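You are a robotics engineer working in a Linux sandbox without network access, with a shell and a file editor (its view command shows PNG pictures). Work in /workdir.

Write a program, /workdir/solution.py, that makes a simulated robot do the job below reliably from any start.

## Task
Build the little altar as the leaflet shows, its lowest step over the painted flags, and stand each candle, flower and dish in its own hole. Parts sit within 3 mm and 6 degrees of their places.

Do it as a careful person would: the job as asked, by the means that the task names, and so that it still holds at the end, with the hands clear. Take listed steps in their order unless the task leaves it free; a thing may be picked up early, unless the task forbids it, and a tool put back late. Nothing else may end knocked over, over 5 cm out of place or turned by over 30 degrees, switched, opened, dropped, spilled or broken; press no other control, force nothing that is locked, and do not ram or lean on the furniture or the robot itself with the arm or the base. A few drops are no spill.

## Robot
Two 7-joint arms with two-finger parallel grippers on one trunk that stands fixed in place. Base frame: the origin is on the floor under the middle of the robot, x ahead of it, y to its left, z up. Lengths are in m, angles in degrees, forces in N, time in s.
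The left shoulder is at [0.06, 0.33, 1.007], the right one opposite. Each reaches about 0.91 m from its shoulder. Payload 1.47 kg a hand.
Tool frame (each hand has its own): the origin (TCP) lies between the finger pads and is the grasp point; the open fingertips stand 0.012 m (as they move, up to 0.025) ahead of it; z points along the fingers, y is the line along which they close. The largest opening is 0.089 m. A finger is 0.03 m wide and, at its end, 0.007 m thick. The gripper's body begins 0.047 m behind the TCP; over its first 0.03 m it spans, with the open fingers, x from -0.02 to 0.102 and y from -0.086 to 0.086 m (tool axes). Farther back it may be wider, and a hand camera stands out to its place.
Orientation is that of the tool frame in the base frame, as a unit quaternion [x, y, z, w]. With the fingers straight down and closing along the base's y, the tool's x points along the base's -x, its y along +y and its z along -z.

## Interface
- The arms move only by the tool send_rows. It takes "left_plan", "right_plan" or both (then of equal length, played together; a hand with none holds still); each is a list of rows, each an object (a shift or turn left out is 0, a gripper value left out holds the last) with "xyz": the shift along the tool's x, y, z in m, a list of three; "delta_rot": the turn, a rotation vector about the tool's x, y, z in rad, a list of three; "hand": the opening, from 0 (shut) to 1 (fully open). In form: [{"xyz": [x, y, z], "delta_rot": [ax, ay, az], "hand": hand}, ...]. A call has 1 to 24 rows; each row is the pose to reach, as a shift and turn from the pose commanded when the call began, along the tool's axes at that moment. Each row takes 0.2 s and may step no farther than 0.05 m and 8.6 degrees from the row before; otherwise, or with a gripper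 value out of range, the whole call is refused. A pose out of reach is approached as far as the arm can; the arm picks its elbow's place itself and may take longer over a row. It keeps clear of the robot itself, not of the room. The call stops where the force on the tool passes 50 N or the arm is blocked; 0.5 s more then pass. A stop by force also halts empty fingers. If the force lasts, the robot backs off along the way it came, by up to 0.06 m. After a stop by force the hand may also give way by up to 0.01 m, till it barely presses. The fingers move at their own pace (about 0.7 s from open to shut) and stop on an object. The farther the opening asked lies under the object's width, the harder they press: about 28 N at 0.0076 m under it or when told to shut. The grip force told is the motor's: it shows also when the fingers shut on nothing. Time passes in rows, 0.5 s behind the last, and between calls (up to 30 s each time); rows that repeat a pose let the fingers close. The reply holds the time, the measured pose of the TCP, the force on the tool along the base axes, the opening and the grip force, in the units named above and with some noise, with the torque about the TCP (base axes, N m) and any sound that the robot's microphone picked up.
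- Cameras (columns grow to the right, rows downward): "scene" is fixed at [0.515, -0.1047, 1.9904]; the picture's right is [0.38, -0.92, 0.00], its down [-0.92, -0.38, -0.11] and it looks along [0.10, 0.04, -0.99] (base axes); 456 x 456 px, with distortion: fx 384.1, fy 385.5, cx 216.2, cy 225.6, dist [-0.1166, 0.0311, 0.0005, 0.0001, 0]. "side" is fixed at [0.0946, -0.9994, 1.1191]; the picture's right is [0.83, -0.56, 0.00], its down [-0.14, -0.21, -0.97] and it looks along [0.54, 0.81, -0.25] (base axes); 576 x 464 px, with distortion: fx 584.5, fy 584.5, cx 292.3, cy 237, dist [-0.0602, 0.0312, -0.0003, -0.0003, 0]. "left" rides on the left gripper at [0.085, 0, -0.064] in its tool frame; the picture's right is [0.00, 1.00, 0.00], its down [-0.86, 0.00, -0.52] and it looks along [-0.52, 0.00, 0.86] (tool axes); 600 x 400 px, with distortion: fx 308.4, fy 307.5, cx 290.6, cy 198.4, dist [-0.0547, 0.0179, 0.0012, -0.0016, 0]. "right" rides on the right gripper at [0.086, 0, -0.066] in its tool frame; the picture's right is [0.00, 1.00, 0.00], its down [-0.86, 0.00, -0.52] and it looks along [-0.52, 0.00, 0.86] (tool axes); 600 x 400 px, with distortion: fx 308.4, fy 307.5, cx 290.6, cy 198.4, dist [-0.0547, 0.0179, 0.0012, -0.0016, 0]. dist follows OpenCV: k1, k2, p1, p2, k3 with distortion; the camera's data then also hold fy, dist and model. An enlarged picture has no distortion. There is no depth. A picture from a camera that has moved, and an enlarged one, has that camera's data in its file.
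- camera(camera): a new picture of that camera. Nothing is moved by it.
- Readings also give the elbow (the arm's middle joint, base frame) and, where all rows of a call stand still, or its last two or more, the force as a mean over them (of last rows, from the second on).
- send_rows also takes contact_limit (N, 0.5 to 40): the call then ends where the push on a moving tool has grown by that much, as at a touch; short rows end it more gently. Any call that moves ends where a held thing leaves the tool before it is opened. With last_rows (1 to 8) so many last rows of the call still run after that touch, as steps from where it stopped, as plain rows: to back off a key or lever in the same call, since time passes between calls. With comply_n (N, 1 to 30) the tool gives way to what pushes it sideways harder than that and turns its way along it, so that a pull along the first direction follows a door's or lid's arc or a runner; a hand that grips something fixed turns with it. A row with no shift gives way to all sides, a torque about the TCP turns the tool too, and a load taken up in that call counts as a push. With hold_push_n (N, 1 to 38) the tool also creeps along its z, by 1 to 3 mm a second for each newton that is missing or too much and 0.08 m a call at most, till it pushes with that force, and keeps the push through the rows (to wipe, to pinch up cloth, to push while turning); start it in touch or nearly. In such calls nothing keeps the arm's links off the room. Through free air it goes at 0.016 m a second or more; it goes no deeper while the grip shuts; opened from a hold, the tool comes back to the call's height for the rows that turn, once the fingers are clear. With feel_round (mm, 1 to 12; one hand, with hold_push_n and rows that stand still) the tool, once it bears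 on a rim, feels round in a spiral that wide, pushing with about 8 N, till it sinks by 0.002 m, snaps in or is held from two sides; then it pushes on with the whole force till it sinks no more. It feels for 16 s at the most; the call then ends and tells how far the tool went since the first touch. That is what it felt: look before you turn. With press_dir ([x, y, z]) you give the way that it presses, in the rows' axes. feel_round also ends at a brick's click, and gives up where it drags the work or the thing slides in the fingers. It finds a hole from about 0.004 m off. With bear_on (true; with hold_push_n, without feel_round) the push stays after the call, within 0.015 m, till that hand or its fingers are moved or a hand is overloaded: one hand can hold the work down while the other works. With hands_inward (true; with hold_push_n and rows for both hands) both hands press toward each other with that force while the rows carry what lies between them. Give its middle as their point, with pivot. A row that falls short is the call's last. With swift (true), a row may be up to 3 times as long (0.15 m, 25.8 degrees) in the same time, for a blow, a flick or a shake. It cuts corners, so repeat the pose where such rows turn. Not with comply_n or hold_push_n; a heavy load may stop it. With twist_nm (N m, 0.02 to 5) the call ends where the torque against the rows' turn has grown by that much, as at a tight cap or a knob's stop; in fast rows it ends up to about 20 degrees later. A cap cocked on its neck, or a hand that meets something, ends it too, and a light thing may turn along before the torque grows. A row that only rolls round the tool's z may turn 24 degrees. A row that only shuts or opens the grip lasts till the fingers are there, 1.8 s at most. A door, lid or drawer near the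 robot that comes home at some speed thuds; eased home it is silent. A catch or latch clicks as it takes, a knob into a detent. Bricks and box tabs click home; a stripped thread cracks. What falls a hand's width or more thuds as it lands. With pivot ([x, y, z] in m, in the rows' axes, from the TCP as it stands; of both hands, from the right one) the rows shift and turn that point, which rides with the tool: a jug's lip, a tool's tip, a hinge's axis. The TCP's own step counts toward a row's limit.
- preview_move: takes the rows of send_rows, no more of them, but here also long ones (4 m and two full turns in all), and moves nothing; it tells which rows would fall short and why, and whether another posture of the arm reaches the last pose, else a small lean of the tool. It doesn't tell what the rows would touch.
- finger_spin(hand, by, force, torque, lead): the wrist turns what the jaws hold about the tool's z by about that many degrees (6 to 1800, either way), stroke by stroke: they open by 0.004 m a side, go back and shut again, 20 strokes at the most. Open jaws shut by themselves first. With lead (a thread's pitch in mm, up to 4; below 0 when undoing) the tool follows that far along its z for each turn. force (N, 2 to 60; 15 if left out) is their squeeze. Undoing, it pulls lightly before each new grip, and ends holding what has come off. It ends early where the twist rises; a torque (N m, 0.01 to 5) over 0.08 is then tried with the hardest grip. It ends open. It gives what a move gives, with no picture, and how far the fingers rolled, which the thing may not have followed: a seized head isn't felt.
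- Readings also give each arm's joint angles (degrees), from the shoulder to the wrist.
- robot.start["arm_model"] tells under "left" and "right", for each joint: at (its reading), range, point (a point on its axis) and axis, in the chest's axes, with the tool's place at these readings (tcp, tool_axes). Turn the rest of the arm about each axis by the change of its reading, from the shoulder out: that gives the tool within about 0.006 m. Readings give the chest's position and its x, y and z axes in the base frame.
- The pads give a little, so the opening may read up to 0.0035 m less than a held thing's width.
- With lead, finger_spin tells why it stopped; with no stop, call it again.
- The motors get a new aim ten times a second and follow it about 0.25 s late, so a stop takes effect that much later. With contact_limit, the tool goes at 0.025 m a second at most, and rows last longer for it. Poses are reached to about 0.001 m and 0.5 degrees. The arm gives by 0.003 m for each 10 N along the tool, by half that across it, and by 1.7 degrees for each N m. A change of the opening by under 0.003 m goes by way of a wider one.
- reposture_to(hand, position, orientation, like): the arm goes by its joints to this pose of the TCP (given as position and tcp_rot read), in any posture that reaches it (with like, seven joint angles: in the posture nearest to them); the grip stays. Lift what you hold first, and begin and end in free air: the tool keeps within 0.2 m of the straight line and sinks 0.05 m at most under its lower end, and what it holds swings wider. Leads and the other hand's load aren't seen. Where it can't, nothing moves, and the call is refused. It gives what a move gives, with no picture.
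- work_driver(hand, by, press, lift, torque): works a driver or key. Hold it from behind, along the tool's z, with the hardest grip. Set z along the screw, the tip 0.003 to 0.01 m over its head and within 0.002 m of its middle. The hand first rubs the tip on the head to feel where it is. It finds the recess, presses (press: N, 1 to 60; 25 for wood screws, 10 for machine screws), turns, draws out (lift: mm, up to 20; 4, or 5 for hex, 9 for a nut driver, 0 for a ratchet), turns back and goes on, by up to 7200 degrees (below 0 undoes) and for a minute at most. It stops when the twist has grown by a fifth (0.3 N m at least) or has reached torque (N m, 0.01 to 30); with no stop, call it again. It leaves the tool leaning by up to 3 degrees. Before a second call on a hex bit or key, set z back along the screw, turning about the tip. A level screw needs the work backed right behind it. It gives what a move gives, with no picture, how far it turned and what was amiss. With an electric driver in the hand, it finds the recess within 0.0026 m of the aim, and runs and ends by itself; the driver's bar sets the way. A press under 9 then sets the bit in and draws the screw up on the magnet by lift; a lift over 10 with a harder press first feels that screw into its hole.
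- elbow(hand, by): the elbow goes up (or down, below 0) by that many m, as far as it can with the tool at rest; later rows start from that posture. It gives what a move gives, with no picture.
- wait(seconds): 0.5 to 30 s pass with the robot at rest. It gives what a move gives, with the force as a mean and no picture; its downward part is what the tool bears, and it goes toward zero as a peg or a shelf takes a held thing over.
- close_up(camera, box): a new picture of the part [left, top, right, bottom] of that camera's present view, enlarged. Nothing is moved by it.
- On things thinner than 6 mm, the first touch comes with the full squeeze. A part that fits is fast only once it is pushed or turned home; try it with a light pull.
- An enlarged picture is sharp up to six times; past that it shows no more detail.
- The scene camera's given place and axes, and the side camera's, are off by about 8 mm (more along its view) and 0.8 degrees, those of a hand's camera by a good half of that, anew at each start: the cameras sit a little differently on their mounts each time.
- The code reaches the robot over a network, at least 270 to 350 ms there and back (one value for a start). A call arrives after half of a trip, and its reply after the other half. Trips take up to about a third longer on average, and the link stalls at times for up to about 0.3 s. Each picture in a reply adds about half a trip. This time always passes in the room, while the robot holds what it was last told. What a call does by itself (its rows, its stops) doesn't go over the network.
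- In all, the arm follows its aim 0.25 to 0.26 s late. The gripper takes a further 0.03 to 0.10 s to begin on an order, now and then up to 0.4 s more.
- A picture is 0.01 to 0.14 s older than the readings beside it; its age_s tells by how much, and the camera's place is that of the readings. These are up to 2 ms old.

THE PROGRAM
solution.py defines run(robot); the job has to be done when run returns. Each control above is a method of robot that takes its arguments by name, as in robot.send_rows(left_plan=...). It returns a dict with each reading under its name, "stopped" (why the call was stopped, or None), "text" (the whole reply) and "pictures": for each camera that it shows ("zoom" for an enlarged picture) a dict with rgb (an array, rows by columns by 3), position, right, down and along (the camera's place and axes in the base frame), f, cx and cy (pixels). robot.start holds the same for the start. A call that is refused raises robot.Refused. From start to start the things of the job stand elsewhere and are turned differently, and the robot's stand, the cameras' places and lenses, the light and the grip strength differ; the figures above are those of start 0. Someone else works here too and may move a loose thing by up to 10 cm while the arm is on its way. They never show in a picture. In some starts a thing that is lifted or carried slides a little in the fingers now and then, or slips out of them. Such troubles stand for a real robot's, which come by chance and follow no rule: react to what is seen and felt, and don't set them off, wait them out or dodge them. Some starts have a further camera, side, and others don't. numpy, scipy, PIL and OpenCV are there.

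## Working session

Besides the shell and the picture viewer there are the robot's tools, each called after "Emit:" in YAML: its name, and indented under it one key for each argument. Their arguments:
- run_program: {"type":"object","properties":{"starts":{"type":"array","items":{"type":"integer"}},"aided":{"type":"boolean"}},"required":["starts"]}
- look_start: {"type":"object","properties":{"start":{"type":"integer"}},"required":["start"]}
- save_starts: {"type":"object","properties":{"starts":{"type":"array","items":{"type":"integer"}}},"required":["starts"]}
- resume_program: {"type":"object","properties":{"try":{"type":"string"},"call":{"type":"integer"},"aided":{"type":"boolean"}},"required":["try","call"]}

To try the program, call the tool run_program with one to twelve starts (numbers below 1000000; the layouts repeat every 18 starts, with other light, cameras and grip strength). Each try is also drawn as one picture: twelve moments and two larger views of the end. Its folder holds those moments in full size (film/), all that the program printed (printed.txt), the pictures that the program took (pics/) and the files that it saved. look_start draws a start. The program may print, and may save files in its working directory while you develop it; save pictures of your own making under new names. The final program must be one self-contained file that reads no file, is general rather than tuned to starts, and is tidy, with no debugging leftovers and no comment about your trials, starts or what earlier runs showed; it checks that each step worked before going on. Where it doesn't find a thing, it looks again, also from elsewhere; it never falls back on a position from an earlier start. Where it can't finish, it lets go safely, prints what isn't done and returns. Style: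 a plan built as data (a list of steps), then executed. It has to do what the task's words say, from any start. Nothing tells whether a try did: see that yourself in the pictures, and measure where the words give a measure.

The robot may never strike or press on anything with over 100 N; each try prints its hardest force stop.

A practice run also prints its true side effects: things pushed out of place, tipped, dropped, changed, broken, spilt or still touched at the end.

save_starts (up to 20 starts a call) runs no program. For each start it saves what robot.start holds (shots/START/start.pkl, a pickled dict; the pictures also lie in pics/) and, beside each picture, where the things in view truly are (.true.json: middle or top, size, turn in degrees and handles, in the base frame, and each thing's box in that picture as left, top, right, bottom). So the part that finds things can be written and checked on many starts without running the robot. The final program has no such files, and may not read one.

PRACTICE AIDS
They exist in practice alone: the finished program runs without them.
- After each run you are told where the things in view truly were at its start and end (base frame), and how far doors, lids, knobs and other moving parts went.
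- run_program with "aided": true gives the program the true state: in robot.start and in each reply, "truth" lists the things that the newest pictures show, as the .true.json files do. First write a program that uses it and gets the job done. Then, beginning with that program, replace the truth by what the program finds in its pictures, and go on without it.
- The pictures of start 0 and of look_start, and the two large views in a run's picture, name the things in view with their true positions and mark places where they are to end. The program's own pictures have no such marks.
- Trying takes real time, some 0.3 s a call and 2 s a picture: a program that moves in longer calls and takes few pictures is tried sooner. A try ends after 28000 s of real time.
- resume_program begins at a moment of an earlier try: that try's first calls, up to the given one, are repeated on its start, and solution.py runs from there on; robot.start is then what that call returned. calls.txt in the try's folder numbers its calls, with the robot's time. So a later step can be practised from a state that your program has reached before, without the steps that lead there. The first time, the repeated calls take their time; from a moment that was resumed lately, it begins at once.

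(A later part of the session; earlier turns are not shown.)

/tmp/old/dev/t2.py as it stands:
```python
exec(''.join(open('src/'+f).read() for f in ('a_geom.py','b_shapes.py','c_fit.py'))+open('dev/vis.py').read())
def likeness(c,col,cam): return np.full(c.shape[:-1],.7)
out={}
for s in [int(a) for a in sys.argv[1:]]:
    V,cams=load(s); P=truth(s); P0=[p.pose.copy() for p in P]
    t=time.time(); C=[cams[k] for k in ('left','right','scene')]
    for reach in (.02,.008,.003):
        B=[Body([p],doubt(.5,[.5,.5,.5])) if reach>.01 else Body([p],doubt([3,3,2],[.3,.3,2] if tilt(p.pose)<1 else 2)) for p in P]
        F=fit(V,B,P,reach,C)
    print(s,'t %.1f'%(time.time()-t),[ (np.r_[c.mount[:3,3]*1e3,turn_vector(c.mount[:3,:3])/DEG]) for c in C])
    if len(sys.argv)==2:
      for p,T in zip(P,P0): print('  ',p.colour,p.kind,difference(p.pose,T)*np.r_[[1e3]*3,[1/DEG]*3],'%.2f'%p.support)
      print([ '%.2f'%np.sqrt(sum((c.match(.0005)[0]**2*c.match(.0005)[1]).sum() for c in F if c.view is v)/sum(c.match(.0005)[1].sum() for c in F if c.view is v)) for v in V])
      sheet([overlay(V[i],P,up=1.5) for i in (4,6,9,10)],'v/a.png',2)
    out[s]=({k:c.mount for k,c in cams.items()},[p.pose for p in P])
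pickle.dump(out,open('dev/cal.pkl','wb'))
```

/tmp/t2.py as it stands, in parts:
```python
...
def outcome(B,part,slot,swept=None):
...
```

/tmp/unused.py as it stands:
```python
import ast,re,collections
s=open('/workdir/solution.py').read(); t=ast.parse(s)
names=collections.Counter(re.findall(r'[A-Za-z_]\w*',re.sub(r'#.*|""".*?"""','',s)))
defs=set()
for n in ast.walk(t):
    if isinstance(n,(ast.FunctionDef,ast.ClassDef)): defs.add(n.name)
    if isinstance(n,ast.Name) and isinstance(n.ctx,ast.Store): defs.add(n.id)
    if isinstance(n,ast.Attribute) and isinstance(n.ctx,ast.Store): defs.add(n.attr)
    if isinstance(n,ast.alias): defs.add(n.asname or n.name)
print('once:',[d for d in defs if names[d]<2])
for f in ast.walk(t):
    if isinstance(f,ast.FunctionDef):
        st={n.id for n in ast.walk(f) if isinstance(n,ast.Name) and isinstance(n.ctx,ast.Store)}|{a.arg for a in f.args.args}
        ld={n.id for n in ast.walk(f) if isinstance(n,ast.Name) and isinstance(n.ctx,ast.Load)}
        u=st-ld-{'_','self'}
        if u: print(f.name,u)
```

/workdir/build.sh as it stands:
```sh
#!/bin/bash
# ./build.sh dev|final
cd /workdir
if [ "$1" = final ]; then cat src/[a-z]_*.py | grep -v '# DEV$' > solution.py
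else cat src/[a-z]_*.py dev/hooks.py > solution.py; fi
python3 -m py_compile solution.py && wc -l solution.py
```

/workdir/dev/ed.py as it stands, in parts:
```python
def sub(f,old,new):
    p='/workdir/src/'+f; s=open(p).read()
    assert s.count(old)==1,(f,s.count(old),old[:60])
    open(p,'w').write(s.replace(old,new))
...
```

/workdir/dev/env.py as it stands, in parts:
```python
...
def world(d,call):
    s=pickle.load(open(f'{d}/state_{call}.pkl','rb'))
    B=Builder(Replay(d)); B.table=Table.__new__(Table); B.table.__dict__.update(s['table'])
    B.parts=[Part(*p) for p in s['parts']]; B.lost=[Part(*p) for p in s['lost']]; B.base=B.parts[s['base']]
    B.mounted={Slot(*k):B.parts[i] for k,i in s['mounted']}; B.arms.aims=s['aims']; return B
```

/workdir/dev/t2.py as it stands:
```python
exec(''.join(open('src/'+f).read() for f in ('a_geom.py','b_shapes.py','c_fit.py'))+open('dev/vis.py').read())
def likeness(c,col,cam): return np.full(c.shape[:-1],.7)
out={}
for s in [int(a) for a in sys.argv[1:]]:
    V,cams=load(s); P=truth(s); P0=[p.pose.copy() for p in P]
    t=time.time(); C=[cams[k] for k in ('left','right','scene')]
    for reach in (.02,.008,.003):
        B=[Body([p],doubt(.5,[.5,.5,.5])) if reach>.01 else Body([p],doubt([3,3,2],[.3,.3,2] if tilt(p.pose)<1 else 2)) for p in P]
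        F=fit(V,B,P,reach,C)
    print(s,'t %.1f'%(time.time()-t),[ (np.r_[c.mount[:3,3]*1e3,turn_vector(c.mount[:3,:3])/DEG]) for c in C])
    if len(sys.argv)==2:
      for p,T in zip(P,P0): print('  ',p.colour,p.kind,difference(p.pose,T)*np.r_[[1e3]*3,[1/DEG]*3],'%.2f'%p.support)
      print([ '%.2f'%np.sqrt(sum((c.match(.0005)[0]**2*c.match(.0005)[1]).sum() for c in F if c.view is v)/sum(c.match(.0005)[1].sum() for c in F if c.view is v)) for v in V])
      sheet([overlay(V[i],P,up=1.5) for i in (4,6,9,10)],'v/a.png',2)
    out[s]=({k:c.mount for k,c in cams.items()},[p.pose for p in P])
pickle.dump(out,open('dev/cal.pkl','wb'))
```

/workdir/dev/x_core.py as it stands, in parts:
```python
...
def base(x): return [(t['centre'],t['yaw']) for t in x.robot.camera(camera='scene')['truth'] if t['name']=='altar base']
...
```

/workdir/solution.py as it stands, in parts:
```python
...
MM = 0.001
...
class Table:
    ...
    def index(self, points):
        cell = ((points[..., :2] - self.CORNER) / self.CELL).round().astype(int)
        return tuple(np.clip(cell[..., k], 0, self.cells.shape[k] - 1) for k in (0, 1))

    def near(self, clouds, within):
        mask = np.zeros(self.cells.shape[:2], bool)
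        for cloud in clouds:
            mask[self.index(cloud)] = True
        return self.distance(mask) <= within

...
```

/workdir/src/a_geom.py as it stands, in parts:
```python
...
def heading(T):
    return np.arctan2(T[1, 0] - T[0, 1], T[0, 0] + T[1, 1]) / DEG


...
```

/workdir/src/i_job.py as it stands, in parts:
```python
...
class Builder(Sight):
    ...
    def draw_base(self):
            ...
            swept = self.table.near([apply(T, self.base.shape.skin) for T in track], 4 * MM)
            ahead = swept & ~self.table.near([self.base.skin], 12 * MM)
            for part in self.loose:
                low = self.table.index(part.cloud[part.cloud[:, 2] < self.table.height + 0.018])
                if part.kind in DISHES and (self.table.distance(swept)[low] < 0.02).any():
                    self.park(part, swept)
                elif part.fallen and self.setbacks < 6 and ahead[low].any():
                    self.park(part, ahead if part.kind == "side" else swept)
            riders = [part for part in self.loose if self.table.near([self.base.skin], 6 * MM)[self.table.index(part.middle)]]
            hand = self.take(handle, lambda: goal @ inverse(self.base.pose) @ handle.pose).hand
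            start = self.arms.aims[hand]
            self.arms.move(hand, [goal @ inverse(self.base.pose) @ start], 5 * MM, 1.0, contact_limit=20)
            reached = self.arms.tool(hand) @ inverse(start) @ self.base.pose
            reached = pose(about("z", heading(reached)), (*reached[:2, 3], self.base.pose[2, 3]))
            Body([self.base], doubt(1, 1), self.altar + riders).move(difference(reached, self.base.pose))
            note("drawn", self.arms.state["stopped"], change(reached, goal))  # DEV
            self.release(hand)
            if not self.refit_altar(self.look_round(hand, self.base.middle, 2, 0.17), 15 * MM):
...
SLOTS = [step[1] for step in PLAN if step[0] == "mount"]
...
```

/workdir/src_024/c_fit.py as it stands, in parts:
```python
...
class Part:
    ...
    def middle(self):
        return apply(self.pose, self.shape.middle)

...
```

```bash
cd /workdir && cat > /tmp/t3.py <<'E'
exec(open('/tmp/t2.py').read().split("if __name__")[0])
for call in (168,213):
    B=world('runs/025_start236',call)
    for p in B.parts+B.lost:
        if p.kind=='side': print(call,p in B.lost,p.fallen,p.middle.round(3),round(heading(p.pose)))
    part=[p for p in B.parts+B.lost if p.kind=='side' and p.fallen][0]
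    if part in B.lost: B.lost.remove(part); B.parts.append(part)
    B.lose=lambda p:None
    t=time.time(); out=[outcome(B,part,SLOTS[1])]
    while out[-1].startswith('slide') and len(out)<4: out.append(outcome(B,part,SLOTS[1]))
    print(out,'%.0fs'%(time.time()-t))
E
(timeout 500 python3 /tmp/t3.py > /tmp/t3.out 2>&1 &) ; timeout 500 python3 /tmp/t2.py 1 14; cat /tmp/t3.out
```

```text
[0 p0 0s c12] park side [ 0.68 -0.08  0.77] -180.0
90 [ 0.86 -0.15] -80 ['slide [-0.03  0.03] <0.853 -0.217 0.778 yaw-15 lean31 sp26 q[-24  32  43]>', 'park right 60 c11'] 11s
[0 p0 0s c23] park side [0.7  0.07 0.77] -12.676056338028157
90 [ 0.84 -0.02] 41 ['park right 56 c11'] 11s
[0 p0 0s c38] park side [0.68 0.05 0.77] -164.7887323943662
-90 [ 0.82 -0.04] -127 ['park right 60 c13'] 15s
[0 p0 0s c54] park side [0.64 0.05 0.77] -164.7887323943662
-90 [ 0.86 -0.02] -111 ['slide [-0.03 -0.03] <0.837 -0.043 0.778 yaw0 lean38 sp17 q[-31  26  46]>', 'park right 60 c12'] 16s
-90 [ 0.85 -0.01] 167 ['direct'] 0s
[0 p0 0s c60] park side [0.65 0.08 0.77] -27.887323943661954
90 [0.89 0.04] 58 ['park right 56 c16'] 5s
[0 p0 0s c71] park side [0.69 0.01 0.77] 93.80281690140845
-90 [ 0.86 -0.09] -25 ['park right 56 c13'] 11s
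[0 p0 0s c82] park side [ 0.63 -0.04  0.77] 154.64788732394368
90 [ 0.89 -0.1 ] 112 ['slide [-0.08  0.1 ] <0.870 -0.076 0.777 yaw0 lean45 sp9 q[-38  21  53]>', 'park left 60 c12'] 11s
[0 p0 0s c97] park side [0.64 0.05 0.77] -164.7887323943662
-90 [ 0.87 -0.07] -134 ['slide [-0.03 -0.05] <0.848 -0.084 0.778 yaw15 lean31 sp13 q[-3 31  4]>', 'park right 60 c12'] 15s
[0 p0 0s c103] park side [0.66 0.06 0.77] 169.85915492957747
-90 [0.84 0.01] 82 ['park left 60 c12'] 5s
[0 p0 0s c111] park side [0.62 0.01 0.77] 63.38028169014087
-90 [ 0.88 -0.03] 35 ['park right 56 c16'] 9s
[0 p0 0s c116] park side [ 0.65 -0.06  0.77] -180.0
90 [ 0.82 -0.02] -74 ['park right 60 c13'] 5s
[0 p0 0s c127] park side [ 0.67 -0.02  0.77] 48.16901408450707
-90 [ 0.84 -0.07] 8 ['park right 56 c11'] 11s
-90 [ 0.9  -0.44] -71 ['slide [-0.03  0.  ] <0.856 -0.409 0.778 yaw-30 lean31 sp27 q[-25  32  45]>', 'slide [ 0.   -0.03] <0.834 -0.410 0.778 yaw-15 lean24 sp38 q[-7 33 15]>', 'slide [0.   0.03] <0.834 -0.435 0.778 yaw-15 lean24 sp36 q[-6 33 12]>'] 9s
Traceback (most recent call last):
  File "/tmp/t3.py", line 1, in <module>
    exec(open('/tmp/t2.py').read().split("if __name__")[0])
    ~~~~^^^^^^^^^^^^^^^^^^^^^^^^^^^^^^^^^^^^^^^^^^^^^^^^^^^
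  File "<string>", line 1
    exec(open('/tmp/t.py').read().split("
                                        ^
SyntaxError: unterminated string literal (detected at line 1)
```

```bash
cd /workdir && sed -i "1s/.*/exec(open('\/tmp\/t2.py').read().rsplit(\"if __name__\",1)[0])/" /tmp/t3.py && timeout 500 python3 /tmp/t3.py
```

```text
168 False False [ 0.63 -0.17  0.8 ] -1
168 True False [ 0.78 -0.2   0.95] 0Traceback (most recent call last):
  File "/tmp/t3.py", line 6, in <module>
    part=[p for p in B.parts+B.lost if p.kind=='side' and p.fallen][0]
         ~~~~~~~~~~~~~~~~~~~~~~~~~~~~~~~~~~~~~~~~~~~~~~~~~~~~~~~~~~^^^
IndexError: list index out of range
```

```bash
cd /workdir && sed -n 74,100p runs/025_start236/log.txt | cut -c1-200; sed -i 's/for call in (168,213)/for call in (213,)/' /tmp/t3.py && timeout 500 python3 /tmp/t3.py
```

```text
[155 p37 341s c52] TROUBLE the wood side slipped out of the fingers 
[170 p41 376s c53] settled 0.14 (8.6 -5.7 -22.3|7.5 -1.7 -0.8)
[170 p41 376s c60] seek wood side 0 0.76 [((0.21), array([ 0.76 , -0.237,  0.791])), ((0.14), array([ 0.67 , -0.218,  0.801]))]
[170 p41 376s c68] seek wood side 90 0.744 [((0.61), array([ 0.778, -0.183,  0.759]))]
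[170 p41 376s c76] seek wood side 90 0.744 [((0.96), array([ 0.779, -0.183,  0.759]))]
[170 p41 376s c76] goal [ 0.624 -0.07   0.74 ] (-4.8 0.3 -0.1|0.0 0.0 0.9)
[170 p41 376s c87] slide side right <0.806 -0.187 0.787 yaw45 lean38 sp64 q[ 51  28 -81]> [0.05 0.   0.  ]
[175 p42 419s c87] refit side 0.97 (0.2 -0.1 0.5|0.1 0.4 0.1)
[177 p42 426s c87] slid (-0.4 -0.0 -0.6|-0.1 -0.2 -0.2) (50.0 0.0 -10.2|-0.0 0.2 0.5) [-0.7, 0.5, 3.5] None
[178 p42 428s c87] TROUBLE the wood side couldn't be lifted from where it lay 
[192 p46 460s c89] settled 0.85 (-5.1 -1.7 -4.0|1.7 -8.9 1.6)
[192 p46 460s c89] goal [ 0.624 -0.07   0.74 ] (-4.8 0.3 -0.1|0.0 0.0 0.9)
[192 p46 460s c102] slide side right <0.852 -0.185 0.778 yaw15 lean31 sp32 q[  6  25 -10]> [0.    0.025 0.   ]
[195 p47 482s c102] refit side 0.97 (-0.4 -0.1 0.4|-0.5 -0.1 -0.0)
[197 p47 488s c102] slid (0.7 -0.1 -1.6|-0.1 0.1 -0.1) (0.7 27.0 0.3|0.1 -0.5 0.2) [-0.4, 1.4, 5.2] None
[198 p47 490s c102] TROUBLE the wood side couldn't be lifted from where it lay 
[212 p51 522s c104] settled 0.88 (-0.5 -3.5 -0.0|-0.4 -0.2 -0.1)
[212 p51 522s c104] goal [ 0.624 -0.07   0.74 ] (-4.8 0.3 -0.1|0.0 0.0 0.9)
[212 p51 522s c114] TROUBLE the wood side couldn't be lifted from where it lay 
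[227 p55 570s c116] settled 0.88 (0.1 0.0 -0.2|0.0 -0.0 0.0)
[227 p55 570s c116] goal [ 0.624 -0.07   0.74 ] (-4.8 0.3 -0.1|0.0 0.0 0.9)
[227 p55 570s c127] TROUBLE the wood side couldn't be lifted from where it lay 
[242 p59 618s c128] settled 0.88 (-0.1 0.1 -0.1|-0.0 -0.0 0.0)
[242 p59 618s c128] goal [ 0.624 -0.07   0.74 ] (-4.8 0.3 -0.1|0.0 0.0 0.9)
[242 p59 618s c139] TROUBLE the wood side couldn't be lifted from where it lay 
213 False False [ 0.63 -0.17  0.8 ] -1
213 True True [ 0.82 -0.16  0.74] 10
[0 p0 0s c22] park side [ 0.67 -0.03  0.77] 48.16901408450707
['slide [0.03 0.03] <0.786 -0.198 0.778 yaw45 lean24 sp61 q[ 25  36 -56]>', 'park right 56 c12'] 21s
```

```bash
cd /workdir && cat > /tmp/e.py <<'E'
exec(open('dev/ed.py').read())
sub('src/i_job.py','''            riders = [part for part in self.loose if self.table.near([self.base.skin], 6 * MM)[self.table.index(part.middle)]]
''','''            covered = self.table.near([self.base.skin], 6 * MM)
            riders = [part for part in self.loose if covered[self.table.index(part.middle)]]
''')
E
python3 /tmp/e.py; ./build.sh final; awk 'length>120' solution.py; python3 /tmp/unused.py; ./build.sh dev && cat dev/drop2.py >> solution.py
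```

```text
2005 solution.py
            riders = [part for part in self.loose if self.table.near([self.base.skin], 6 * MM)[self.table.index(part.middle)]]
once: ['run']
2075 solution.py
Traceback (most recent call last):
  File "/tmp/e.py", line 2, in <module>
    sub('src/i_job.py','''            riders = [part for part in self.loose if self.table.near([self.base.skin], 6 * MM)[self.table.index(part.middle)]]
    ~~~^^^^^^^^^^^^^^^^^^^^^^^^^^^^^^^^^^^^^^^^^^^^^^^^^^^^^^^^^^^^^^^^^^^^^^^^^^^^^^^^^^^^^^^^^^^^^^^^^^^^^^^^^^^^^^^^^^^^^^^^^^^^^^^^^^^^^^^^^^^^^^^^^
    ''','''            covered = self.table.near([self.base.skin], 6 * MM)
    ^^^^^^^^^^^^^^^^^^^^^^^^^^^^^^^^^^^^^^^^^^^^^^^^^^^^^^^^^^^^^^^^^^^^^^
                riders = [part for part in self.loose if covered[self.table.index(part.middle)]]
                ^^^^^^^^^^^^^^^^^^^^^^^^^^^^^^^^^^^^^^^^^^^^^^^^^^^^^^^^^^^^^^^^^^^^^^^^^^^^^^^^
    ''')
    ^^^^
  File "<string>", line 2, in sub
FileNotFoundError: [Errno 2] No such file or directory: '/workdir/src/src/i_job.py'
```

```bash
cd /workdir && cat dev/ed.py; sed -i "s#'src/i_job.py'#'i_job.py'#" /tmp/e.py; python3 /tmp/e.py; ./build.sh final; awk 'length>120' solution.py; ./build.sh dev && cat dev/drop2.py >> solution.py
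```

```text
def sub(f,old,new):
    p='/workdir/src/'+f; s=open(p).read()
    assert s.count(old)==1,(f,s.count(old),old[:60])
    open(p,'w').write(s.replace(old,new))
def cut(f,a,b,new):
    p='/workdir/src/'+f; s=open(p).read(); i=s.index(a); j=s.index(b,i+1) if b else len(s)
    open(p,'w').write(s[:i]+new+s[j:])
2006 solution.py
2076 solution.py
```

Emit:
run_program:
  starts: [243,244,245,246,247,248,249,250,251,252,253,254]
  aided: true

```text
start 243: the program ran to its end; ended at 488 s after 210 calls; force stops 0; side effects: none; picture: runs/026_start243/film.png
truly, at the start (base frame, m): altar base middle [0.79, -0.072, 0.751], turned -94.0 degrees; stepped side middle [0.845, -0.272, 0.8], turned -90.0 degrees; stepped side middle [0.845, -0.328, 0.8], turned -90.0 degrees; altar step middle [0.685, 0.164, 0.754], turned -2.0 degrees; altar step middle [0.737, 0.369, 0.756], turned 1.0 degrees; altar step middle [0.702, 0.254, 0.756], turned -4.0 degrees; wooden cross middle [0.695, -0.32, 0.799], turned -90.0 degrees; arch post middle [0.645, -0.27, 0.791], turned -90.0 degrees; potted marigold middle [0.695, -0.27, 0.772], turned -90.0 degrees; altar candle middle [0.645, -0.32, 0.773], turned -90.0 degrees; altar candle middle [0.595, -0.32, 0.773], turned -90.0 degrees; gourd bowl middle [0.601, 0.089, 0.753], turned -76.0 degrees; arch post middle [0.645, -0.37, 0.791], turned -90.0 degrees; potted marigold middle [0.695, -0.37, 0.772], turned -90.0 degrees; altar candle middle [0.595, -0.27, 0.773], turned -90.0 degrees; altar candle middle [0.595, -0.37, 0.773], turned -90.0 degrees
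truly, at the end (base frame, m): altar base middle [0.626, -0.06, 0.751], turned -91.0 degrees; stepped side middle [0.628, 0.04, 0.802], turned -91.0 degrees; stepped side middle [0.623, -0.16, 0.802], turned -91.0 degrees; altar step middle [0.685, 0.164, 0.754], turned -2.0 degrees; altar step middle [0.737, 0.369, 0.756], turned 1.0 degrees; altar step middle [0.702, 0.254, 0.756], turned -4.0 degrees; wooden cross middle [0.695, -0.32, 0.799], turned -90.0 degrees; arch post middle [0.645, -0.27, 0.791], turned -90.0 degrees; potted marigold middle [0.695, -0.27, 0.772], turned -90.0 degrees; altar candle middle [0.645, -0.32, 0.773], turned -90.0 degrees; altar candle middle [0.595, -0.32, 0.773], turned -90.0 degrees; gourd bowl middle [0.582, 0.459, 0.753], turned -32.0 degrees; arch post middle [0.645, -0.37, 0.791], turned -90.0 degrees; potted marigold middle [0.695, -0.37, 0.772], turned -90.0 degrees; altar candle middle [0.595, -0.27, 0.773], turned -90.0 degrees; altar candle middle [0.595, -0.37, 0.773], turned -90.0 degrees
Trouble in the step mount: the wood side slipped out of the fingers
The altar is built.

start 244: the program ran to its end; ended at 897 s after 352 calls; force stops 0; side effects: none; picture: runs/026_start244/film.png
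truly, at the start (base frame, m): altar base middle [0.785, -0.04, 0.751], turned -75.0 degrees; stepped side middle [0.845, -0.272, 0.8], turned -90.0 degrees; stepped side middle [0.845, -0.328, 0.8], turned -90.0 degrees; altar step middle [0.74, 0.173, 0.756], turned 0.0 degrees; altar step middle [0.745, 0.373, 0.756], turned 0.0 degrees; altar step middle [0.705, 0.267, 0.756], turned -2.0 degrees; wooden cross middle [0.695, -0.32, 0.799], turned -90.0 degrees; arch post middle [0.645, -0.27, 0.791], turned -90.0 degrees; potted marigold middle [0.695, -0.27, 0.772], turned -90.0 degrees; altar candle middle [0.645, -0.32, 0.773], turned -90.0 degrees; altar candle middle [0.595, -0.32, 0.773], turned -90.0 degrees; gourd bowl middle [0.568, 0.025, 0.753], turned -85.0 degrees; arch post middle [0.645, -0.37, 0.791], turned -90.0 degrees; potted marigold middle [0.695, -0.37, 0.772], turned -90.0 degrees; altar candle middle [0.595, -0.27, 0.773], turned -90.0 degrees; altar candle middle [0.595, -0.37, 0.773], turned -90.0 degrees
truly, at the end (base frame, m): altar base middle [0.629, -0.063, 0.751], turned -91.0 degrees; stepped side middle [0.627, -0.163, 0.802], turned -91.0 degrees; stepped side middle [0.958, -0.147, 0.804], turned -87.0 degrees; altar step middle [0.74, 0.173, 0.756], turned 0.0 degrees; altar step middle [0.745, 0.373, 0.756], turned 0.0 degrees; altar step middle [0.705, 0.267, 0.756], turned -2.0 degrees; wooden cross middle [0.695, -0.32, 0.799], turned -90.0 degrees; arch post middle [0.645, -0.27, 0.791], turned -90.0 degrees; potted marigold middle [0.695, -0.27, 0.772], turned -90.0 degrees; altar candle middle [0.645, -0.32, 0.773], turned -90.0 degrees; altar candle middle [0.595, -0.32, 0.773], turned -90.0 degrees; gourd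 bowl middle [0.571, 0.449, 0.753], turned -40.0 degrees; arch post middle [0.645, -0.37, 0.791], turned -90.0 degrees; potted marigold middle [0.695, -0.37, 0.772], turned -90.0 degrees; altar candle middle [0.595, -0.27, 0.773], turned -90.0 degrees; altar candle middle [0.595, -0.37, 0.773], turned -90.0 degrees
Trouble in the step mount: the wood side slipped out of the fingers
Trouble in the step mount: the wood side is out of reach
Trouble in the step mount: the wood side is out of reach
Trouble in the step mount: the wood side is out of reach
Trouble in the step mount: the wood side is out of reach
Trouble in the step mount: the wood side is out of reach
Trouble in the step mount: the wood side is out of reach
Trouble in the step mount: the wood side is out of reach
Trouble in the step mount: the wood side is out of reach
Trouble in the step mount: the wood side is out of reach
Stopped, because the wood side is out of reach. Not done:
   mount wood side at (0, 100, 22)

start 245: the program ran to its end; ended at 375 s after 173 calls; force stops 0; side effects: none; picture: runs/026_start245/film.png
truly, at the start (base frame, m): altar base middle [0.742, -0.088, 0.751], turned -91.0 degrees; stepped side middle [0.845, -0.272, 0.8], turned -90.0 degrees; stepped side middle [0.845, -0.328, 0.8], turned -90.0 degrees; altar step middle [0.735, 0.17, 0.756], turned -1.0 degrees; altar step middle [0.761, 0.374, 0.756], turned 3.0 degrees; altar step middle [0.687, 0.249, 0.756], turned 0.0 degrees; wooden cross middle [0.695, -0.32, 0.799], turned -90.0 degrees; arch post middle [0.645, -0.27, 0.791], turned -90.0 degrees; potted marigold middle [0.695, -0.27, 0.772], turned -90.0 degrees; altar candle middle [0.645, -0.32, 0.773], turned -90.0 degrees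; altar candle middle [0.595, -0.32, 0.773], turned -90.0 degrees; gourd bowl middle [0.571, 0.011, 0.753], turned -106.0 degrees; arch post middle [0.645, -0.37, 0.791], turned -90.0 degrees; potted marigold middle [0.695, -0.37, 0.772], turned -90.0 degrees; altar candle middle [0.595, -0.27, 0.773], turned -90.0 degrees; altar candle middle [0.595, -0.37, 0.773], turned -90.0 degrees
truly, at the end (base frame, m): altar base middle [0.627, -0.061, 0.751], turned -91.0 degrees; stepped side middle [0.629, 0.039, 0.802], turned -91.0 degrees; stepped side middle [0.625, -0.161, 0.802], turned -91.0 degrees; altar step middle [0.735, 0.17, 0.756], turned -1.0 degrees; altar step middle [0.761, 0.374, 0.756], turned 3.0 degrees; altar step middle [0.687, 0.249, 0.756], turned 0.0 degrees; wooden cross middle [0.695, -0.32, 0.799], turned -90.0 degrees; arch post middle [0.645, -0.27, 0.791], turned -90.0 degrees; potted marigold middle [0.695, -0.27, 0.772], turned -90.0 degrees; altar candle middle [0.645, -0.32, 0.773], turned -90.0 degrees; altar candle middle [0.595, -0.32, 0.773], turned -90.0 degrees; gourd bowl middle [0.569, 0.424, 0.753], turned -62.0 degrees; arch post middle [0.645, -0.37, 0.791], turned -90.0 degrees; potted marigold middle [0.695, -0.37, 0.772], turned -90.0 degrees; altar candle middle [0.595, -0.27, 0.773], turned -90.0 degrees; altar candle middle [0.595, -0.37, 0.773], turned -90.0 degrees
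The altar is built.

start 246: the program ran to its end; ended at 431 s after 200 calls; force stops 0; side effects: none; picture: runs/026_start246/film.png
truly, at the start (base frame, m): altar base middle [0.79, -0.064, 0.751], turned -95.0 degrees; stepped side middle [0.845, -0.272, 0.8], turned -90.0 degrees; stepped side middle [0.845, -0.328, 0.8], turned -90.0 degrees; altar step middle [0.741, 0.164, 0.756], turned 2.0 degrees; altar step middle [0.666, 0.378, 0.756], turned -6.0 degrees; altar step middle [0.698, 0.281, 0.756], turned 3.0 degrees; wooden cross middle [0.695, -0.32, 0.799], turned -90.0 degrees; arch post middle [0.645, -0.27, 0.791], turned -90.0 degrees; potted marigold middle [0.695, -0.27, 0.772], turned -90.0 degrees; altar candle middle [0.645, -0.32, 0.773], turned -90.0 degrees; altar candle middle [0.595, -0.32, 0.773], turned -90.0 degrees; gourd bowl middle [0.608, 0.044, 0.753], turned -84.0 degrees; arch post middle [0.645, -0.37, 0.791], turned -90.0 degrees; potted marigold middle [0.695, -0.37, 0.772], turned -90.0 degrees; altar candle middle [0.595, -0.27, 0.773], turned -90.0 degrees; altar candle middle [0.595, -0.37, 0.773], turned -90.0 degrees
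truly, at the end (base frame, m): altar base middle [0.627, -0.06, 0.751], turned -91.0 degrees; stepped side middle [0.629, 0.04, 0.802], turned -91.0 degrees; stepped side middle [0.625, -0.16, 0.802], turned -91.0 degrees; altar step middle [0.741, 0.164, 0.756], turned 2.0 degrees; altar step middle [0.666, 0.378, 0.756], turned -6.0 degrees; altar step middle [0.698, 0.281, 0.756], turned 3.0 degrees; wooden cross middle [0.695, -0.32, 0.799], turned -90.0 degrees; arch post middle [0.645, -0.27, 0.791], turned -90.0 degrees; potted marigold middle [0.695, -0.27, 0.772], turned -90.0 degrees; altar candle middle [0.645, -0.32, 0.773], turned -90.0 degrees; altar candle middle [0.595, -0.32, 0.773], turned -90.0 degrees; gourd bowl middle [0.629, 0.473, 0.753], turned -48.0 degrees; arch post middle [0.645, -0.37, 0.791], turned -90.0 degrees; potted marigold middle [0.695, -0.37, 0.772], turned -90.0 degrees; altar candle middle [0.595, -0.27, 0.773], turned -90.0 degrees; altar candle middle [0.595, -0.37, 0.773], turned -90.0 degrees
Trouble in the step mount: the wood side slipped out of the fingers
The altar is built.

start 247: the program ran to its end; ended at 628 s after 263 calls; force stops 0; side effects: none; picture: runs/026_start247/film.png
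truly, at the start (base frame, m): altar base middle [0.759, -0.037, 0.751], turned -90.0 degrees; stepped side middle [0.845, -0.272, 0.8], turned -90.0 degrees; stepped side middle [0.845, -0.328, 0.8], turned -90.0 degrees; altar step middle [0.702, 0.164, 0.756], turned 4.0 degrees; altar step middle [0.737, 0.391, 0.754], turned 5.0 degrees; altar step middle [0.701, 0.266, 0.756], turned 0.0 degrees; wooden cross middle [0.695, -0.32, 0.799], turned -90.0 degrees; arch post middle [0.645, -0.27, 0.791], turned -90.0 degrees; potted marigold middle [0.695, -0.27, 0.772], turned -90.0 degrees; altar candle middle [0.645, -0.32, 0.773], turned -90.0 degrees; altar candle middle [0.595, -0.32, 0.773], turned -90.0 degrees; gourd bowl middle [0.61, 0.059, 0.753], turned -83.0 degrees; arch post middle [0.645, -0.37, 0.791], turned -90.0 degrees; potted marigold middle [0.695, -0.37, 0.772], turned -90.0 degrees; altar candle middle [0.595, -0.27, 0.773], turned -90.0 degrees; altar candle middle [0.595, -0.37, 0.773], turned -90.0 degrees
truly, at the end (base frame, m): altar base middle [0.628, -0.059, 0.751], turned -91.0 degrees; stepped side middle [0.628, 0.041, 0.802], turned -91.0 degrees; stepped side middle [0.626, -0.159, 0.802], turned -91.0 degrees; altar step middle [0.702, 0.164, 0.756], turned 4.0 degrees; altar step middle [0.737, 0.391, 0.754], turned 5.0 degrees; altar step middle [0.701, 0.266, 0.756], turned 0.0 degrees; wooden cross middle [0.695, -0.32, 0.799], turned -90.0 degrees; arch post middle [0.645, -0.27, 0.791], turned -90.0 degrees; potted marigold middle [0.695, -0.27, 0.772], turned -90.0 degrees; altar candle middle [0.645, -0.32, 0.773], turned -90.0 degrees; altar candle middle [0.595, -0.32, 0.773], turned -90.0 degrees; gourd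 bowl middle [0.594, 0.472, 0.753], turned -41.0 degrees; arch post middle [0.645, -0.37, 0.791], turned -90.0 degrees; potted marigold middle [0.695, -0.37, 0.772], turned -90.0 degrees; altar candle middle [0.595, -0.27, 0.773], turned -90.0 degrees; altar candle middle [0.595, -0.37, 0.773], turned -90.0 degrees
Trouble in the step mount: the wood side slipped out of the fingers
Trouble in the step mount: no way to hold the wood side is within reach
The altar is built.

start 248: the program ran to its end; ended at 535 s after 228 calls; force stops 0; side effects: none; picture: runs/026_start248/film.png
truly, at the start (base frame, m): altar base middle [0.772, -0.058, 0.751], turned -77.0 degrees; stepped side middle [0.845, -0.272, 0.8], turned -90.0 degrees; stepped side middle [0.845, -0.328, 0.8], turned -90.0 degrees; altar step middle [0.719, 0.17, 0.756], turned 1.0 degrees; altar step middle [0.736, 0.343, 0.756], turned 0.0 degrees; altar step middle [0.72, 0.263, 0.756], turned 2.0 degrees; wooden cross middle [0.695, -0.32, 0.799], turned -90.0 degrees; arch post middle [0.645, -0.27, 0.791], turned -90.0 degrees; potted marigold middle [0.695, -0.27, 0.772], turned -90.0 degrees; altar candle middle [0.645, -0.32, 0.773], turned -90.0 degrees; altar candle middle [0.595, -0.32, 0.773], turned -90.0 degrees; gourd bowl middle [0.588, -0.004, 0.753], turned -91.0 degrees; arch post middle [0.645, -0.37, 0.791], turned -90.0 degrees; potted marigold middle [0.695, -0.37, 0.772], turned -90.0 degrees; altar candle middle [0.595, -0.27, 0.773], turned -90.0 degrees; altar candle middle [0.595, -0.37, 0.773], turned -90.0 degrees
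truly, at the end (base frame, m): altar base middle [0.626, -0.059, 0.751], turned -90.0 degrees; stepped side middle [0.627, 0.041, 0.802], turned -90.0 degrees; stepped side middle [0.625, -0.159, 0.802], turned -90.0 degrees; altar step middle [0.719, 0.17, 0.756], turned 1.0 degrees; altar step middle [0.736, 0.343, 0.756], turned 0.0 degrees; altar step middle [0.72, 0.263, 0.756], turned 2.0 degrees; wooden cross middle [0.695, -0.32, 0.799], turned -90.0 degrees; arch post middle [0.645, -0.27, 0.791], turned -90.0 degrees; potted marigold middle [0.695, -0.27, 0.772], turned -90.0 degrees; altar candle middle [0.645, -0.32, 0.773], turned -90.0 degrees; altar candle middle [0.595, -0.32, 0.773], turned -90.0 degrees; gourd bowl middle [0.572, 0.435, 0.753], turned -44.0 degrees; arch post middle [0.645, -0.37, 0.791], turned -90.0 degrees; potted marigold middle [0.695, -0.37, 0.772], turned -90.0 degrees; altar candle middle [0.595, -0.27, 0.773], turned -90.0 degrees; altar candle middle [0.595, -0.37, 0.773], turned -90.0 degrees
Trouble in the step mount: the wood side slipped out of the fingers
The altar is built.

start 249: the program ran to its end; ended at 1913 s after 704 calls; force stops 0; side effects: none; picture: runs/026_start249/film.png
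truly, at the start (base frame, m): altar base middle [0.789, -0.062, 0.751], turned -70.0 degrees; stepped side middle [0.845, -0.272, 0.8], turned -90.0 degrees; stepped side middle [0.845, -0.328, 0.8], turned -90.0 degrees; altar step middle [0.741, 0.161, 0.756], turned 1.0 degrees; altar step middle [0.74, 0.393, 0.754], turned -1.0 degrees; altar step middle [0.758, 0.268, 0.756], turned 0.0 degrees; wooden cross middle [0.695, -0.32, 0.799], turned -90.0 degrees; arch post middle [0.645, -0.27, 0.791], turned -90.0 degrees; potted marigold middle [0.695, -0.27, 0.772], turned -90.0 degrees; altar candle middle [0.645, -0.32, 0.773], turned -90.0 degrees; altar candle middle [0.595, -0.32, 0.773], turned -90.0 degrees; gourd bowl middle [0.585, 0.071, 0.753], turned -76.0 degrees; arch post middle [0.645, -0.37, 0.791], turned -90.0 degrees; potted marigold middle [0.695, -0.37, 0.772], turned -90.0 degrees; altar candle middle [0.595, -0.27, 0.773], turned -90.0 degrees; altar candle middle [0.595, -0.37, 0.773], turned -90.0 degrees
truly, at the end (base frame, m): altar base middle [0.627, -0.061, 0.751], turned -91.0 degrees; stepped side middle [0.625, -0.161, 0.802], turned -91.0 degrees; stepped side middle [0.627, -0.028, 0.82], turned -87.0 degrees; altar step middle [0.741, 0.161, 0.756], turned 1.0 degrees; altar step middle [0.74, 0.393, 0.754], turned -1.0 degrees; altar step middle [0.758, 0.268, 0.756], turned 0.0 degrees; wooden cross middle [0.695, -0.32, 0.799], turned -90.0 degrees; arch post middle [0.645, -0.27, 0.791], turned -90.0 degrees; potted marigold middle [0.695, -0.27, 0.772], turned -90.0 degrees; altar candle middle [0.645, -0.32, 0.773], turned -90.0 degrees; altar candle middle [0.595, -0.32, 0.773], turned -90.0 degrees; gourd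 bowl middle [0.581, 0.484, 0.753], turned -32.0 degrees; arch post middle [0.645, -0.37, 0.791], turned -90.0 degrees; potted marigold middle [0.695, -0.37, 0.772], turned -90.0 degrees; altar candle middle [0.595, -0.27, 0.773], turned -90.0 degrees; altar candle middle [0.595, -0.37, 0.773], turned -90.0 degrees
Trouble in the step mount: the wood side slipped out of the fingers
Trouble in the step mount: the wood side isn't to be seen
Trouble in the step mount: the wood side isn't to be seen
Trouble in the step mount: the fingers shut to 0 mm on the wood side
Trouble in the step mount: the wood side isn't to be seen
Trouble in the step mount: the fingers shut to 38 mm on the wood side
Trouble in the step mount: the wood side isn't to be seen
Trouble in the step mount: the wood side isn't to be seen
Trouble in the step mount: the fingers shut to 0 mm on the wood side
Trouble in the step mount: the wood side isn't to be seen
Stopped, because the wood side isn't to be seen. Not done:
   mount wood side at (0, 100, 22)

start 250: the program ran to its end; ended at 614 s after 242 calls; force stops 0; side effects: none; picture: runs/026_start250/film.png
truly, at the start (base frame, m): altar base middle [0.807, -0.025, 0.751], turned -93.0 degrees; stepped side middle [0.845, -0.272, 0.8], turned -90.0 degrees; stepped side middle [0.845, -0.328, 0.8], turned -90.0 degrees; altar step middle [0.722, 0.175, 0.756], turned 0.0 degrees; altar step middle [0.773, 0.373, 0.756], turned -1.0 degrees; altar step middle [0.737, 0.285, 0.756], turned -2.0 degrees; wooden cross middle [0.695, -0.32, 0.799], turned -90.0 degrees; arch post middle [0.645, -0.27, 0.791], turned -90.0 degrees; potted marigold middle [0.695, -0.27, 0.772], turned -90.0 degrees; altar candle middle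 [0.645, -0.32, 0.773], turned -90.0 degrees; altar candle middle [0.595, -0.32, 0.773], turned -90.0 degrees; gourd bowl middle [0.598, 0.091, 0.753], turned -119.0 degrees; arch post middle [0.645, -0.37, 0.791], turned -90.0 degrees; potted marigold middle [0.695, -0.37, 0.772], turned -90.0 degrees; altar candle middle [0.595, -0.27, 0.773], turned -90.0 degrees; altar candle middle [0.595, -0.37, 0.773], turned -90.0 degrees
truly, at the end (base frame, m): altar base middle [0.627, -0.059, 0.751], turned -91.0 degrees; stepped side middle [0.629, 0.041, 0.802], turned -91.0 degrees; stepped side middle [0.625, -0.159, 0.802], turned -91.0 degrees; altar step middle [0.722, 0.175, 0.756], turned 0.0 degrees; altar step middle [0.773, 0.373, 0.756], turned -1.0 degrees; altar step middle [0.737, 0.285, 0.756], turned -2.0 degrees; wooden cross middle [0.695, -0.32, 0.799], turned -90.0 degrees; arch post middle [0.645, -0.27, 0.791], turned -90.0 degrees; potted marigold middle [0.695, -0.27, 0.772], turned -90.0 degrees; altar candle middle [0.645, -0.32, 0.773], turned -90.0 degrees; altar candle middle [0.595, -0.32, 0.773], turned -90.0 degrees; gourd bowl middle [0.568, 0.377, 0.753], turned -92.0 degrees; arch post middle [0.645, -0.37, 0.791], turned -90.0 degrees; potted marigold middle [0.695, -0.37, 0.772], turned -90.0 degrees; altar candle middle [0.595, -0.27, 0.773], turned -90.0 degrees; altar candle middle [0.595, -0.37, 0.773], turned -90.0 degrees
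Trouble in the step mount: the wood side slipped out of the fingers
Trouble in the step mount: the wood side isn't where it was
The altar is built.

start 251: the program ran to its end; ended at 519 s after 226 calls; force stops 0; side effects: none; picture: runs/026_start251/film.png
truly, at the start (base frame, m): altar base middle [0.791, -0.053, 0.751], turned -115.0 degrees; stepped side middle [0.845, -0.272, 0.8], turned -90.0 degrees; stepped side middle [0.845, -0.328, 0.8], turned -90.0 degrees; altar step middle [0.701, 0.171, 0.756], turned 2.0 degrees; altar step middle [0.722, 0.371, 0.756], turned -1.0 degrees; altar step middle [0.701, 0.258, 0.756], turned 1.0 degrees; wooden cross middle [0.695, -0.32, 0.799], turned -90.0 degrees; arch post middle [0.645, -0.27, 0.791], turned -90.0 degrees; potted marigold middle [0.695, -0.27, 0.772], turned -90.0 degrees; altar candle middle [0.645, -0.32, 0.773], turned -90.0 degrees; altar candle middle [0.595, -0.32, 0.773], turned -90.0 degrees; gourd bowl middle [0.59, 0.083, 0.753], turned -86.0 degrees; arch post middle [0.645, -0.37, 0.791], turned -90.0 degrees; potted marigold middle [0.695, -0.37, 0.772], turned -90.0 degrees; altar candle middle [0.595, -0.27, 0.773], turned -90.0 degrees; altar candle middle [0.595, -0.37, 0.773], turned -90.0 degrees
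truly, at the end (base frame, m): altar base middle [0.628, -0.059, 0.751], turned -91.0 degrees; stepped side middle [0.626, -0.159, 0.802], turned -91.0 degrees; stepped side middle [0.629, 0.041, 0.802], turned -91.0 degrees; altar step middle [0.701, 0.171, 0.756], turned 2.0 degrees; altar step middle [0.722, 0.371, 0.756], turned -1.0 degrees; altar step middle [0.701, 0.258, 0.756], turned 1.0 degrees; wooden cross middle [0.695, -0.32, 0.799], turned -90.0 degrees; arch post middle [0.645, -0.27, 0.791], turned -90.0 degrees; potted marigold middle [0.695, -0.27, 0.772], turned -90.0 degrees; altar candle middle [0.645, -0.32, 0.773], turned -90.0 degrees; altar candle middle [0.595, -0.32, 0.773], turned -90.0 degrees; gourd bowl middle [0.579, 0.523, 0.753], turned -52.0 degrees; arch post middle [0.645, -0.37, 0.791], turned -90.0 degrees; potted marigold middle [0.695, -0.37, 0.772], turned -90.0 degrees; altar candle middle [0.595, -0.27, 0.773], turned -90.0 degrees; altar candle middle [0.595, -0.37, 0.773], turned -90.0 degrees
Trouble in the step mount: the wood side slipped out of the fingers
The altar is built.

start 252: the program ran to its end; ended at 1974 s after 687 calls; force stops 0; side effects: none; picture: runs/026_start252/film.png
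truly, at the start (base frame, m): altar base middle [0.764, -0.029, 0.751], turned -91.0 degrees; stepped side middle [0.845, -0.272, 0.8], turned -90.0 degrees; stepped side middle [0.845, -0.328, 0.8], turned -90.0 degrees; altar step middle [0.723, 0.167, 0.756], turned 0.0 degrees; altar step middle [0.741, 0.369, 0.756], turned 5.0 degrees; altar step middle [0.776, 0.261, 0.756], turned 2.0 degrees; wooden cross middle [0.695, -0.32, 0.799], turned -90.0 degrees; arch post middle [0.645, -0.27, 0.791], turned -90.0 degrees; potted marigold middle [0.695, -0.27, 0.772], turned -90.0 degrees; altar candle middle [0.645, -0.32, 0.773], turned -90.0 degrees; altar candle middle [0.595, -0.32, 0.773], turned -90.0 degrees; gourd bowl middle [0.592, 0.076, 0.753], turned -71.0 degrees; arch post middle [0.645, -0.37, 0.791], turned -90.0 degrees; potted marigold middle [0.695, -0.37, 0.772], turned -90.0 degrees; altar candle middle [0.595, -0.27, 0.773], turned -90.0 degrees; altar candle middle [0.595, -0.37, 0.773], turned -90.0 degrees
truly, at the end (base frame, m): altar base middle [0.628, -0.06, 0.751], turned -91.0 degrees; stepped side middle [0.881, -0.1, 0.83], turned -90.0 degrees; stepped side middle [0.626, -0.16, 0.802], turned -91.0 degrees; altar step middle [0.723, 0.167, 0.756], turned 0.0 degrees; altar step middle [0.741, 0.369, 0.756], turned 5.0 degrees; altar step middle [0.776, 0.261, 0.756], turned 2.0 degrees; wooden cross middle [0.695, -0.32, 0.799], turned -90.0 degrees; arch post middle [0.645, -0.27, 0.791], turned -90.0 degrees; potted marigold middle [0.695, -0.27, 0.772], turned -90.0 degrees; altar candle middle [0.645, -0.32, 0.773], turned -90.0 degrees; altar candle middle [0.595, -0.32, 0.773], turned -90.0 degrees; gourd bowl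 middle [0.569, 0.256, 0.753], turned -55.0 degrees; arch post middle [0.645, -0.37, 0.791], turned -90.0 degrees; potted marigold middle [0.695, -0.37, 0.772], turned -90.0 degrees; altar candle middle [0.595, -0.27, 0.773], turned -90.0 degrees; altar candle middle [0.595, -0.37, 0.773], turned -90.0 degrees
Trouble in the step mount: the wood side slipped out of the fingers
Trouble in the step mount: the wood side isn't to be seen
Trouble in the step mount: the fingers shut to 0 mm on the wood side
Trouble in the step mount: the wood side isn't to be seen
Trouble in the step mount: the wood side isn't to be seen
Trouble in the step mount: the wood side isn't to be seen
Trouble in the step mount: the fingers shut to 36 mm on the wood side
Trouble in the step mount: the wood side isn't to be seen
Trouble in the step mount: the wood side isn't to be seen
Trouble in the step mount: the wood side isn't to be seen
Stopped, because the wood side isn't to be seen. Not done:
   mount wood side at (0, 100, 22)

start 253: the program ran to its end; ended at 504 s after 223 calls; force stops 0; side effects: none; picture: runs/026_start253/film.png
truly, at the start (base frame, m): altar base middle [0.795, -0.028, 0.751], turned -90.0 degrees; stepped side middle [0.845, -0.272, 0.8], turned -90.0 degrees; stepped side middle [0.845, -0.328, 0.8], turned -90.0 degrees; altar step middle [0.74, 0.163, 0.756], turned 1.0 degrees; altar step middle [0.74, 0.347, 0.756], turned 0.0 degrees; altar step middle [0.72, 0.257, 0.756], turned 5.0 degrees; wooden cross middle [0.695, -0.32, 0.799], turned -90.0 degrees; arch post middle [0.645, -0.27, 0.791], turned -90.0 degrees; potted marigold middle [0.695, -0.27, 0.772], turned -90.0 degrees; altar candle middle [0.645, -0.32,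 0.773], turned -90.0 degrees; altar candle middle [0.595, -0.32, 0.773], turned -90.0 degrees; gourd bowl middle [0.597, 0.074, 0.753], turned -109.0 degrees; arch post middle [0.645, -0.37, 0.791], turned -90.0 degrees; potted marigold middle [0.695, -0.37, 0.772], turned -90.0 degrees; altar candle middle [0.595, -0.27, 0.773], turned -90.0 degrees; altar candle middle [0.595, -0.37, 0.773], turned -90.0 degrees
truly, at the end (base frame, m): altar base middle [0.629, -0.07, 0.751], turned -91.0 degrees; stepped side middle [0.627, -0.169, 0.802], turned -91.0 degrees; stepped side middle [0.629, 0.03, 0.802], turned -91.0 degrees; altar step middle [0.74, 0.163, 0.756], turned 1.0 degrees; altar step middle [0.74, 0.347, 0.756], turned 0.0 degrees; altar step middle [0.72, 0.257, 0.756], turned 5.0 degrees; wooden cross middle [0.695, -0.32, 0.799], turned -90.0 degrees; arch post middle [0.645, -0.27, 0.791], turned -90.0 degrees; potted marigold middle [0.695, -0.27, 0.772], turned -90.0 degrees; altar candle middle [0.645, -0.32, 0.773], turned -90.0 degrees; altar candle middle [0.595, -0.32, 0.773], turned -90.0 degrees; gourd bowl middle [0.569, 0.436, 0.753], turned -67.0 degrees; arch post middle [0.645, -0.37, 0.791], turned -90.0 degrees; potted marigold middle [0.695, -0.37, 0.772], turned -90.0 degrees; altar candle middle [0.595, -0.27, 0.773], turned -90.0 degrees; altar candle middle [0.595, -0.37, 0.773], turned -90.0 degrees
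Trouble in the step mount: the wood side slipped out of the fingers
The altar is built.

start 254: the program ran to its end; ended at 577 s after 245 calls; force stops 0; side effects: none; picture: runs/026_start254/film.png
truly, at the start (base frame, m): altar base middle [0.796, -0.053, 0.751], turned -103.0 degrees; stepped side middle [0.845, -0.272, 0.8], turned -90.0 degrees; stepped side middle [0.845, -0.328, 0.8], turned -90.0 degrees; altar step middle [0.742, 0.174, 0.756], turned -3.0 degrees; altar step middle [0.683, 0.344, 0.754], turned 2.0 degrees; altar step middle [0.779, 0.26, 0.756], turned 1.0 degrees; wooden cross middle [0.695, -0.32, 0.799], turned -90.0 degrees; arch post middle [0.645, -0.27, 0.791], turned -90.0 degrees; potted marigold middle [0.695, -0.27, 0.772], turned -90.0 degrees; altar candle middle [0.645, -0.32, 0.773], turned -90.0 degrees; altar candle middle [0.595, -0.32, 0.773], turned -90.0 degrees; gourd bowl middle [0.562, 0.067, 0.753], turned -83.0 degrees; arch post middle [0.645, -0.37, 0.791], turned -90.0 degrees; potted marigold middle [0.695, -0.37, 0.772], turned -90.0 degrees; altar candle middle [0.595, -0.27, 0.773], turned -90.0 degrees; altar candle middle [0.595, -0.37, 0.773], turned -90.0 degrees
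truly, at the end (base frame, m): altar base middle [0.629, -0.055, 0.751], turned -91.0 degrees; stepped side middle [0.631, 0.045, 0.802], turned -91.0 degrees; stepped side middle [0.627, -0.155, 0.802], turned -91.0 degrees; altar step middle [0.742, 0.174, 0.756], turned -3.0 degrees; altar step middle [0.683, 0.344, 0.754], turned 2.0 degrees; altar step middle [0.779, 0.26, 0.756], turned 1.0 degrees; wooden cross middle [0.695, -0.32, 0.799], turned -90.0 degrees; arch post middle [0.645, -0.27, 0.791], turned -90.0 degrees; potted marigold middle [0.695, -0.27, 0.772], turned -90.0 degrees; altar candle middle [0.645, -0.32, 0.773], turned -90.0 degrees; altar candle middle [0.595, -0.32, 0.773], turned -90.0 degrees; gourd bowl middle [0.57, 0.436, 0.753], turned -48.0 degrees; arch post middle [0.645, -0.37, 0.791], turned -90.0 degrees; potted marigold middle [0.695, -0.37, 0.772], turned -90.0 degrees; altar candle middle [0.595, -0.27, 0.773], turned -90.0 degrees; altar candle middle [0.595, -0.37, 0.773], turned -90.0 degrees
Trouble in the step mount: the wood side slipped out of the fingers
The altar is built.
```

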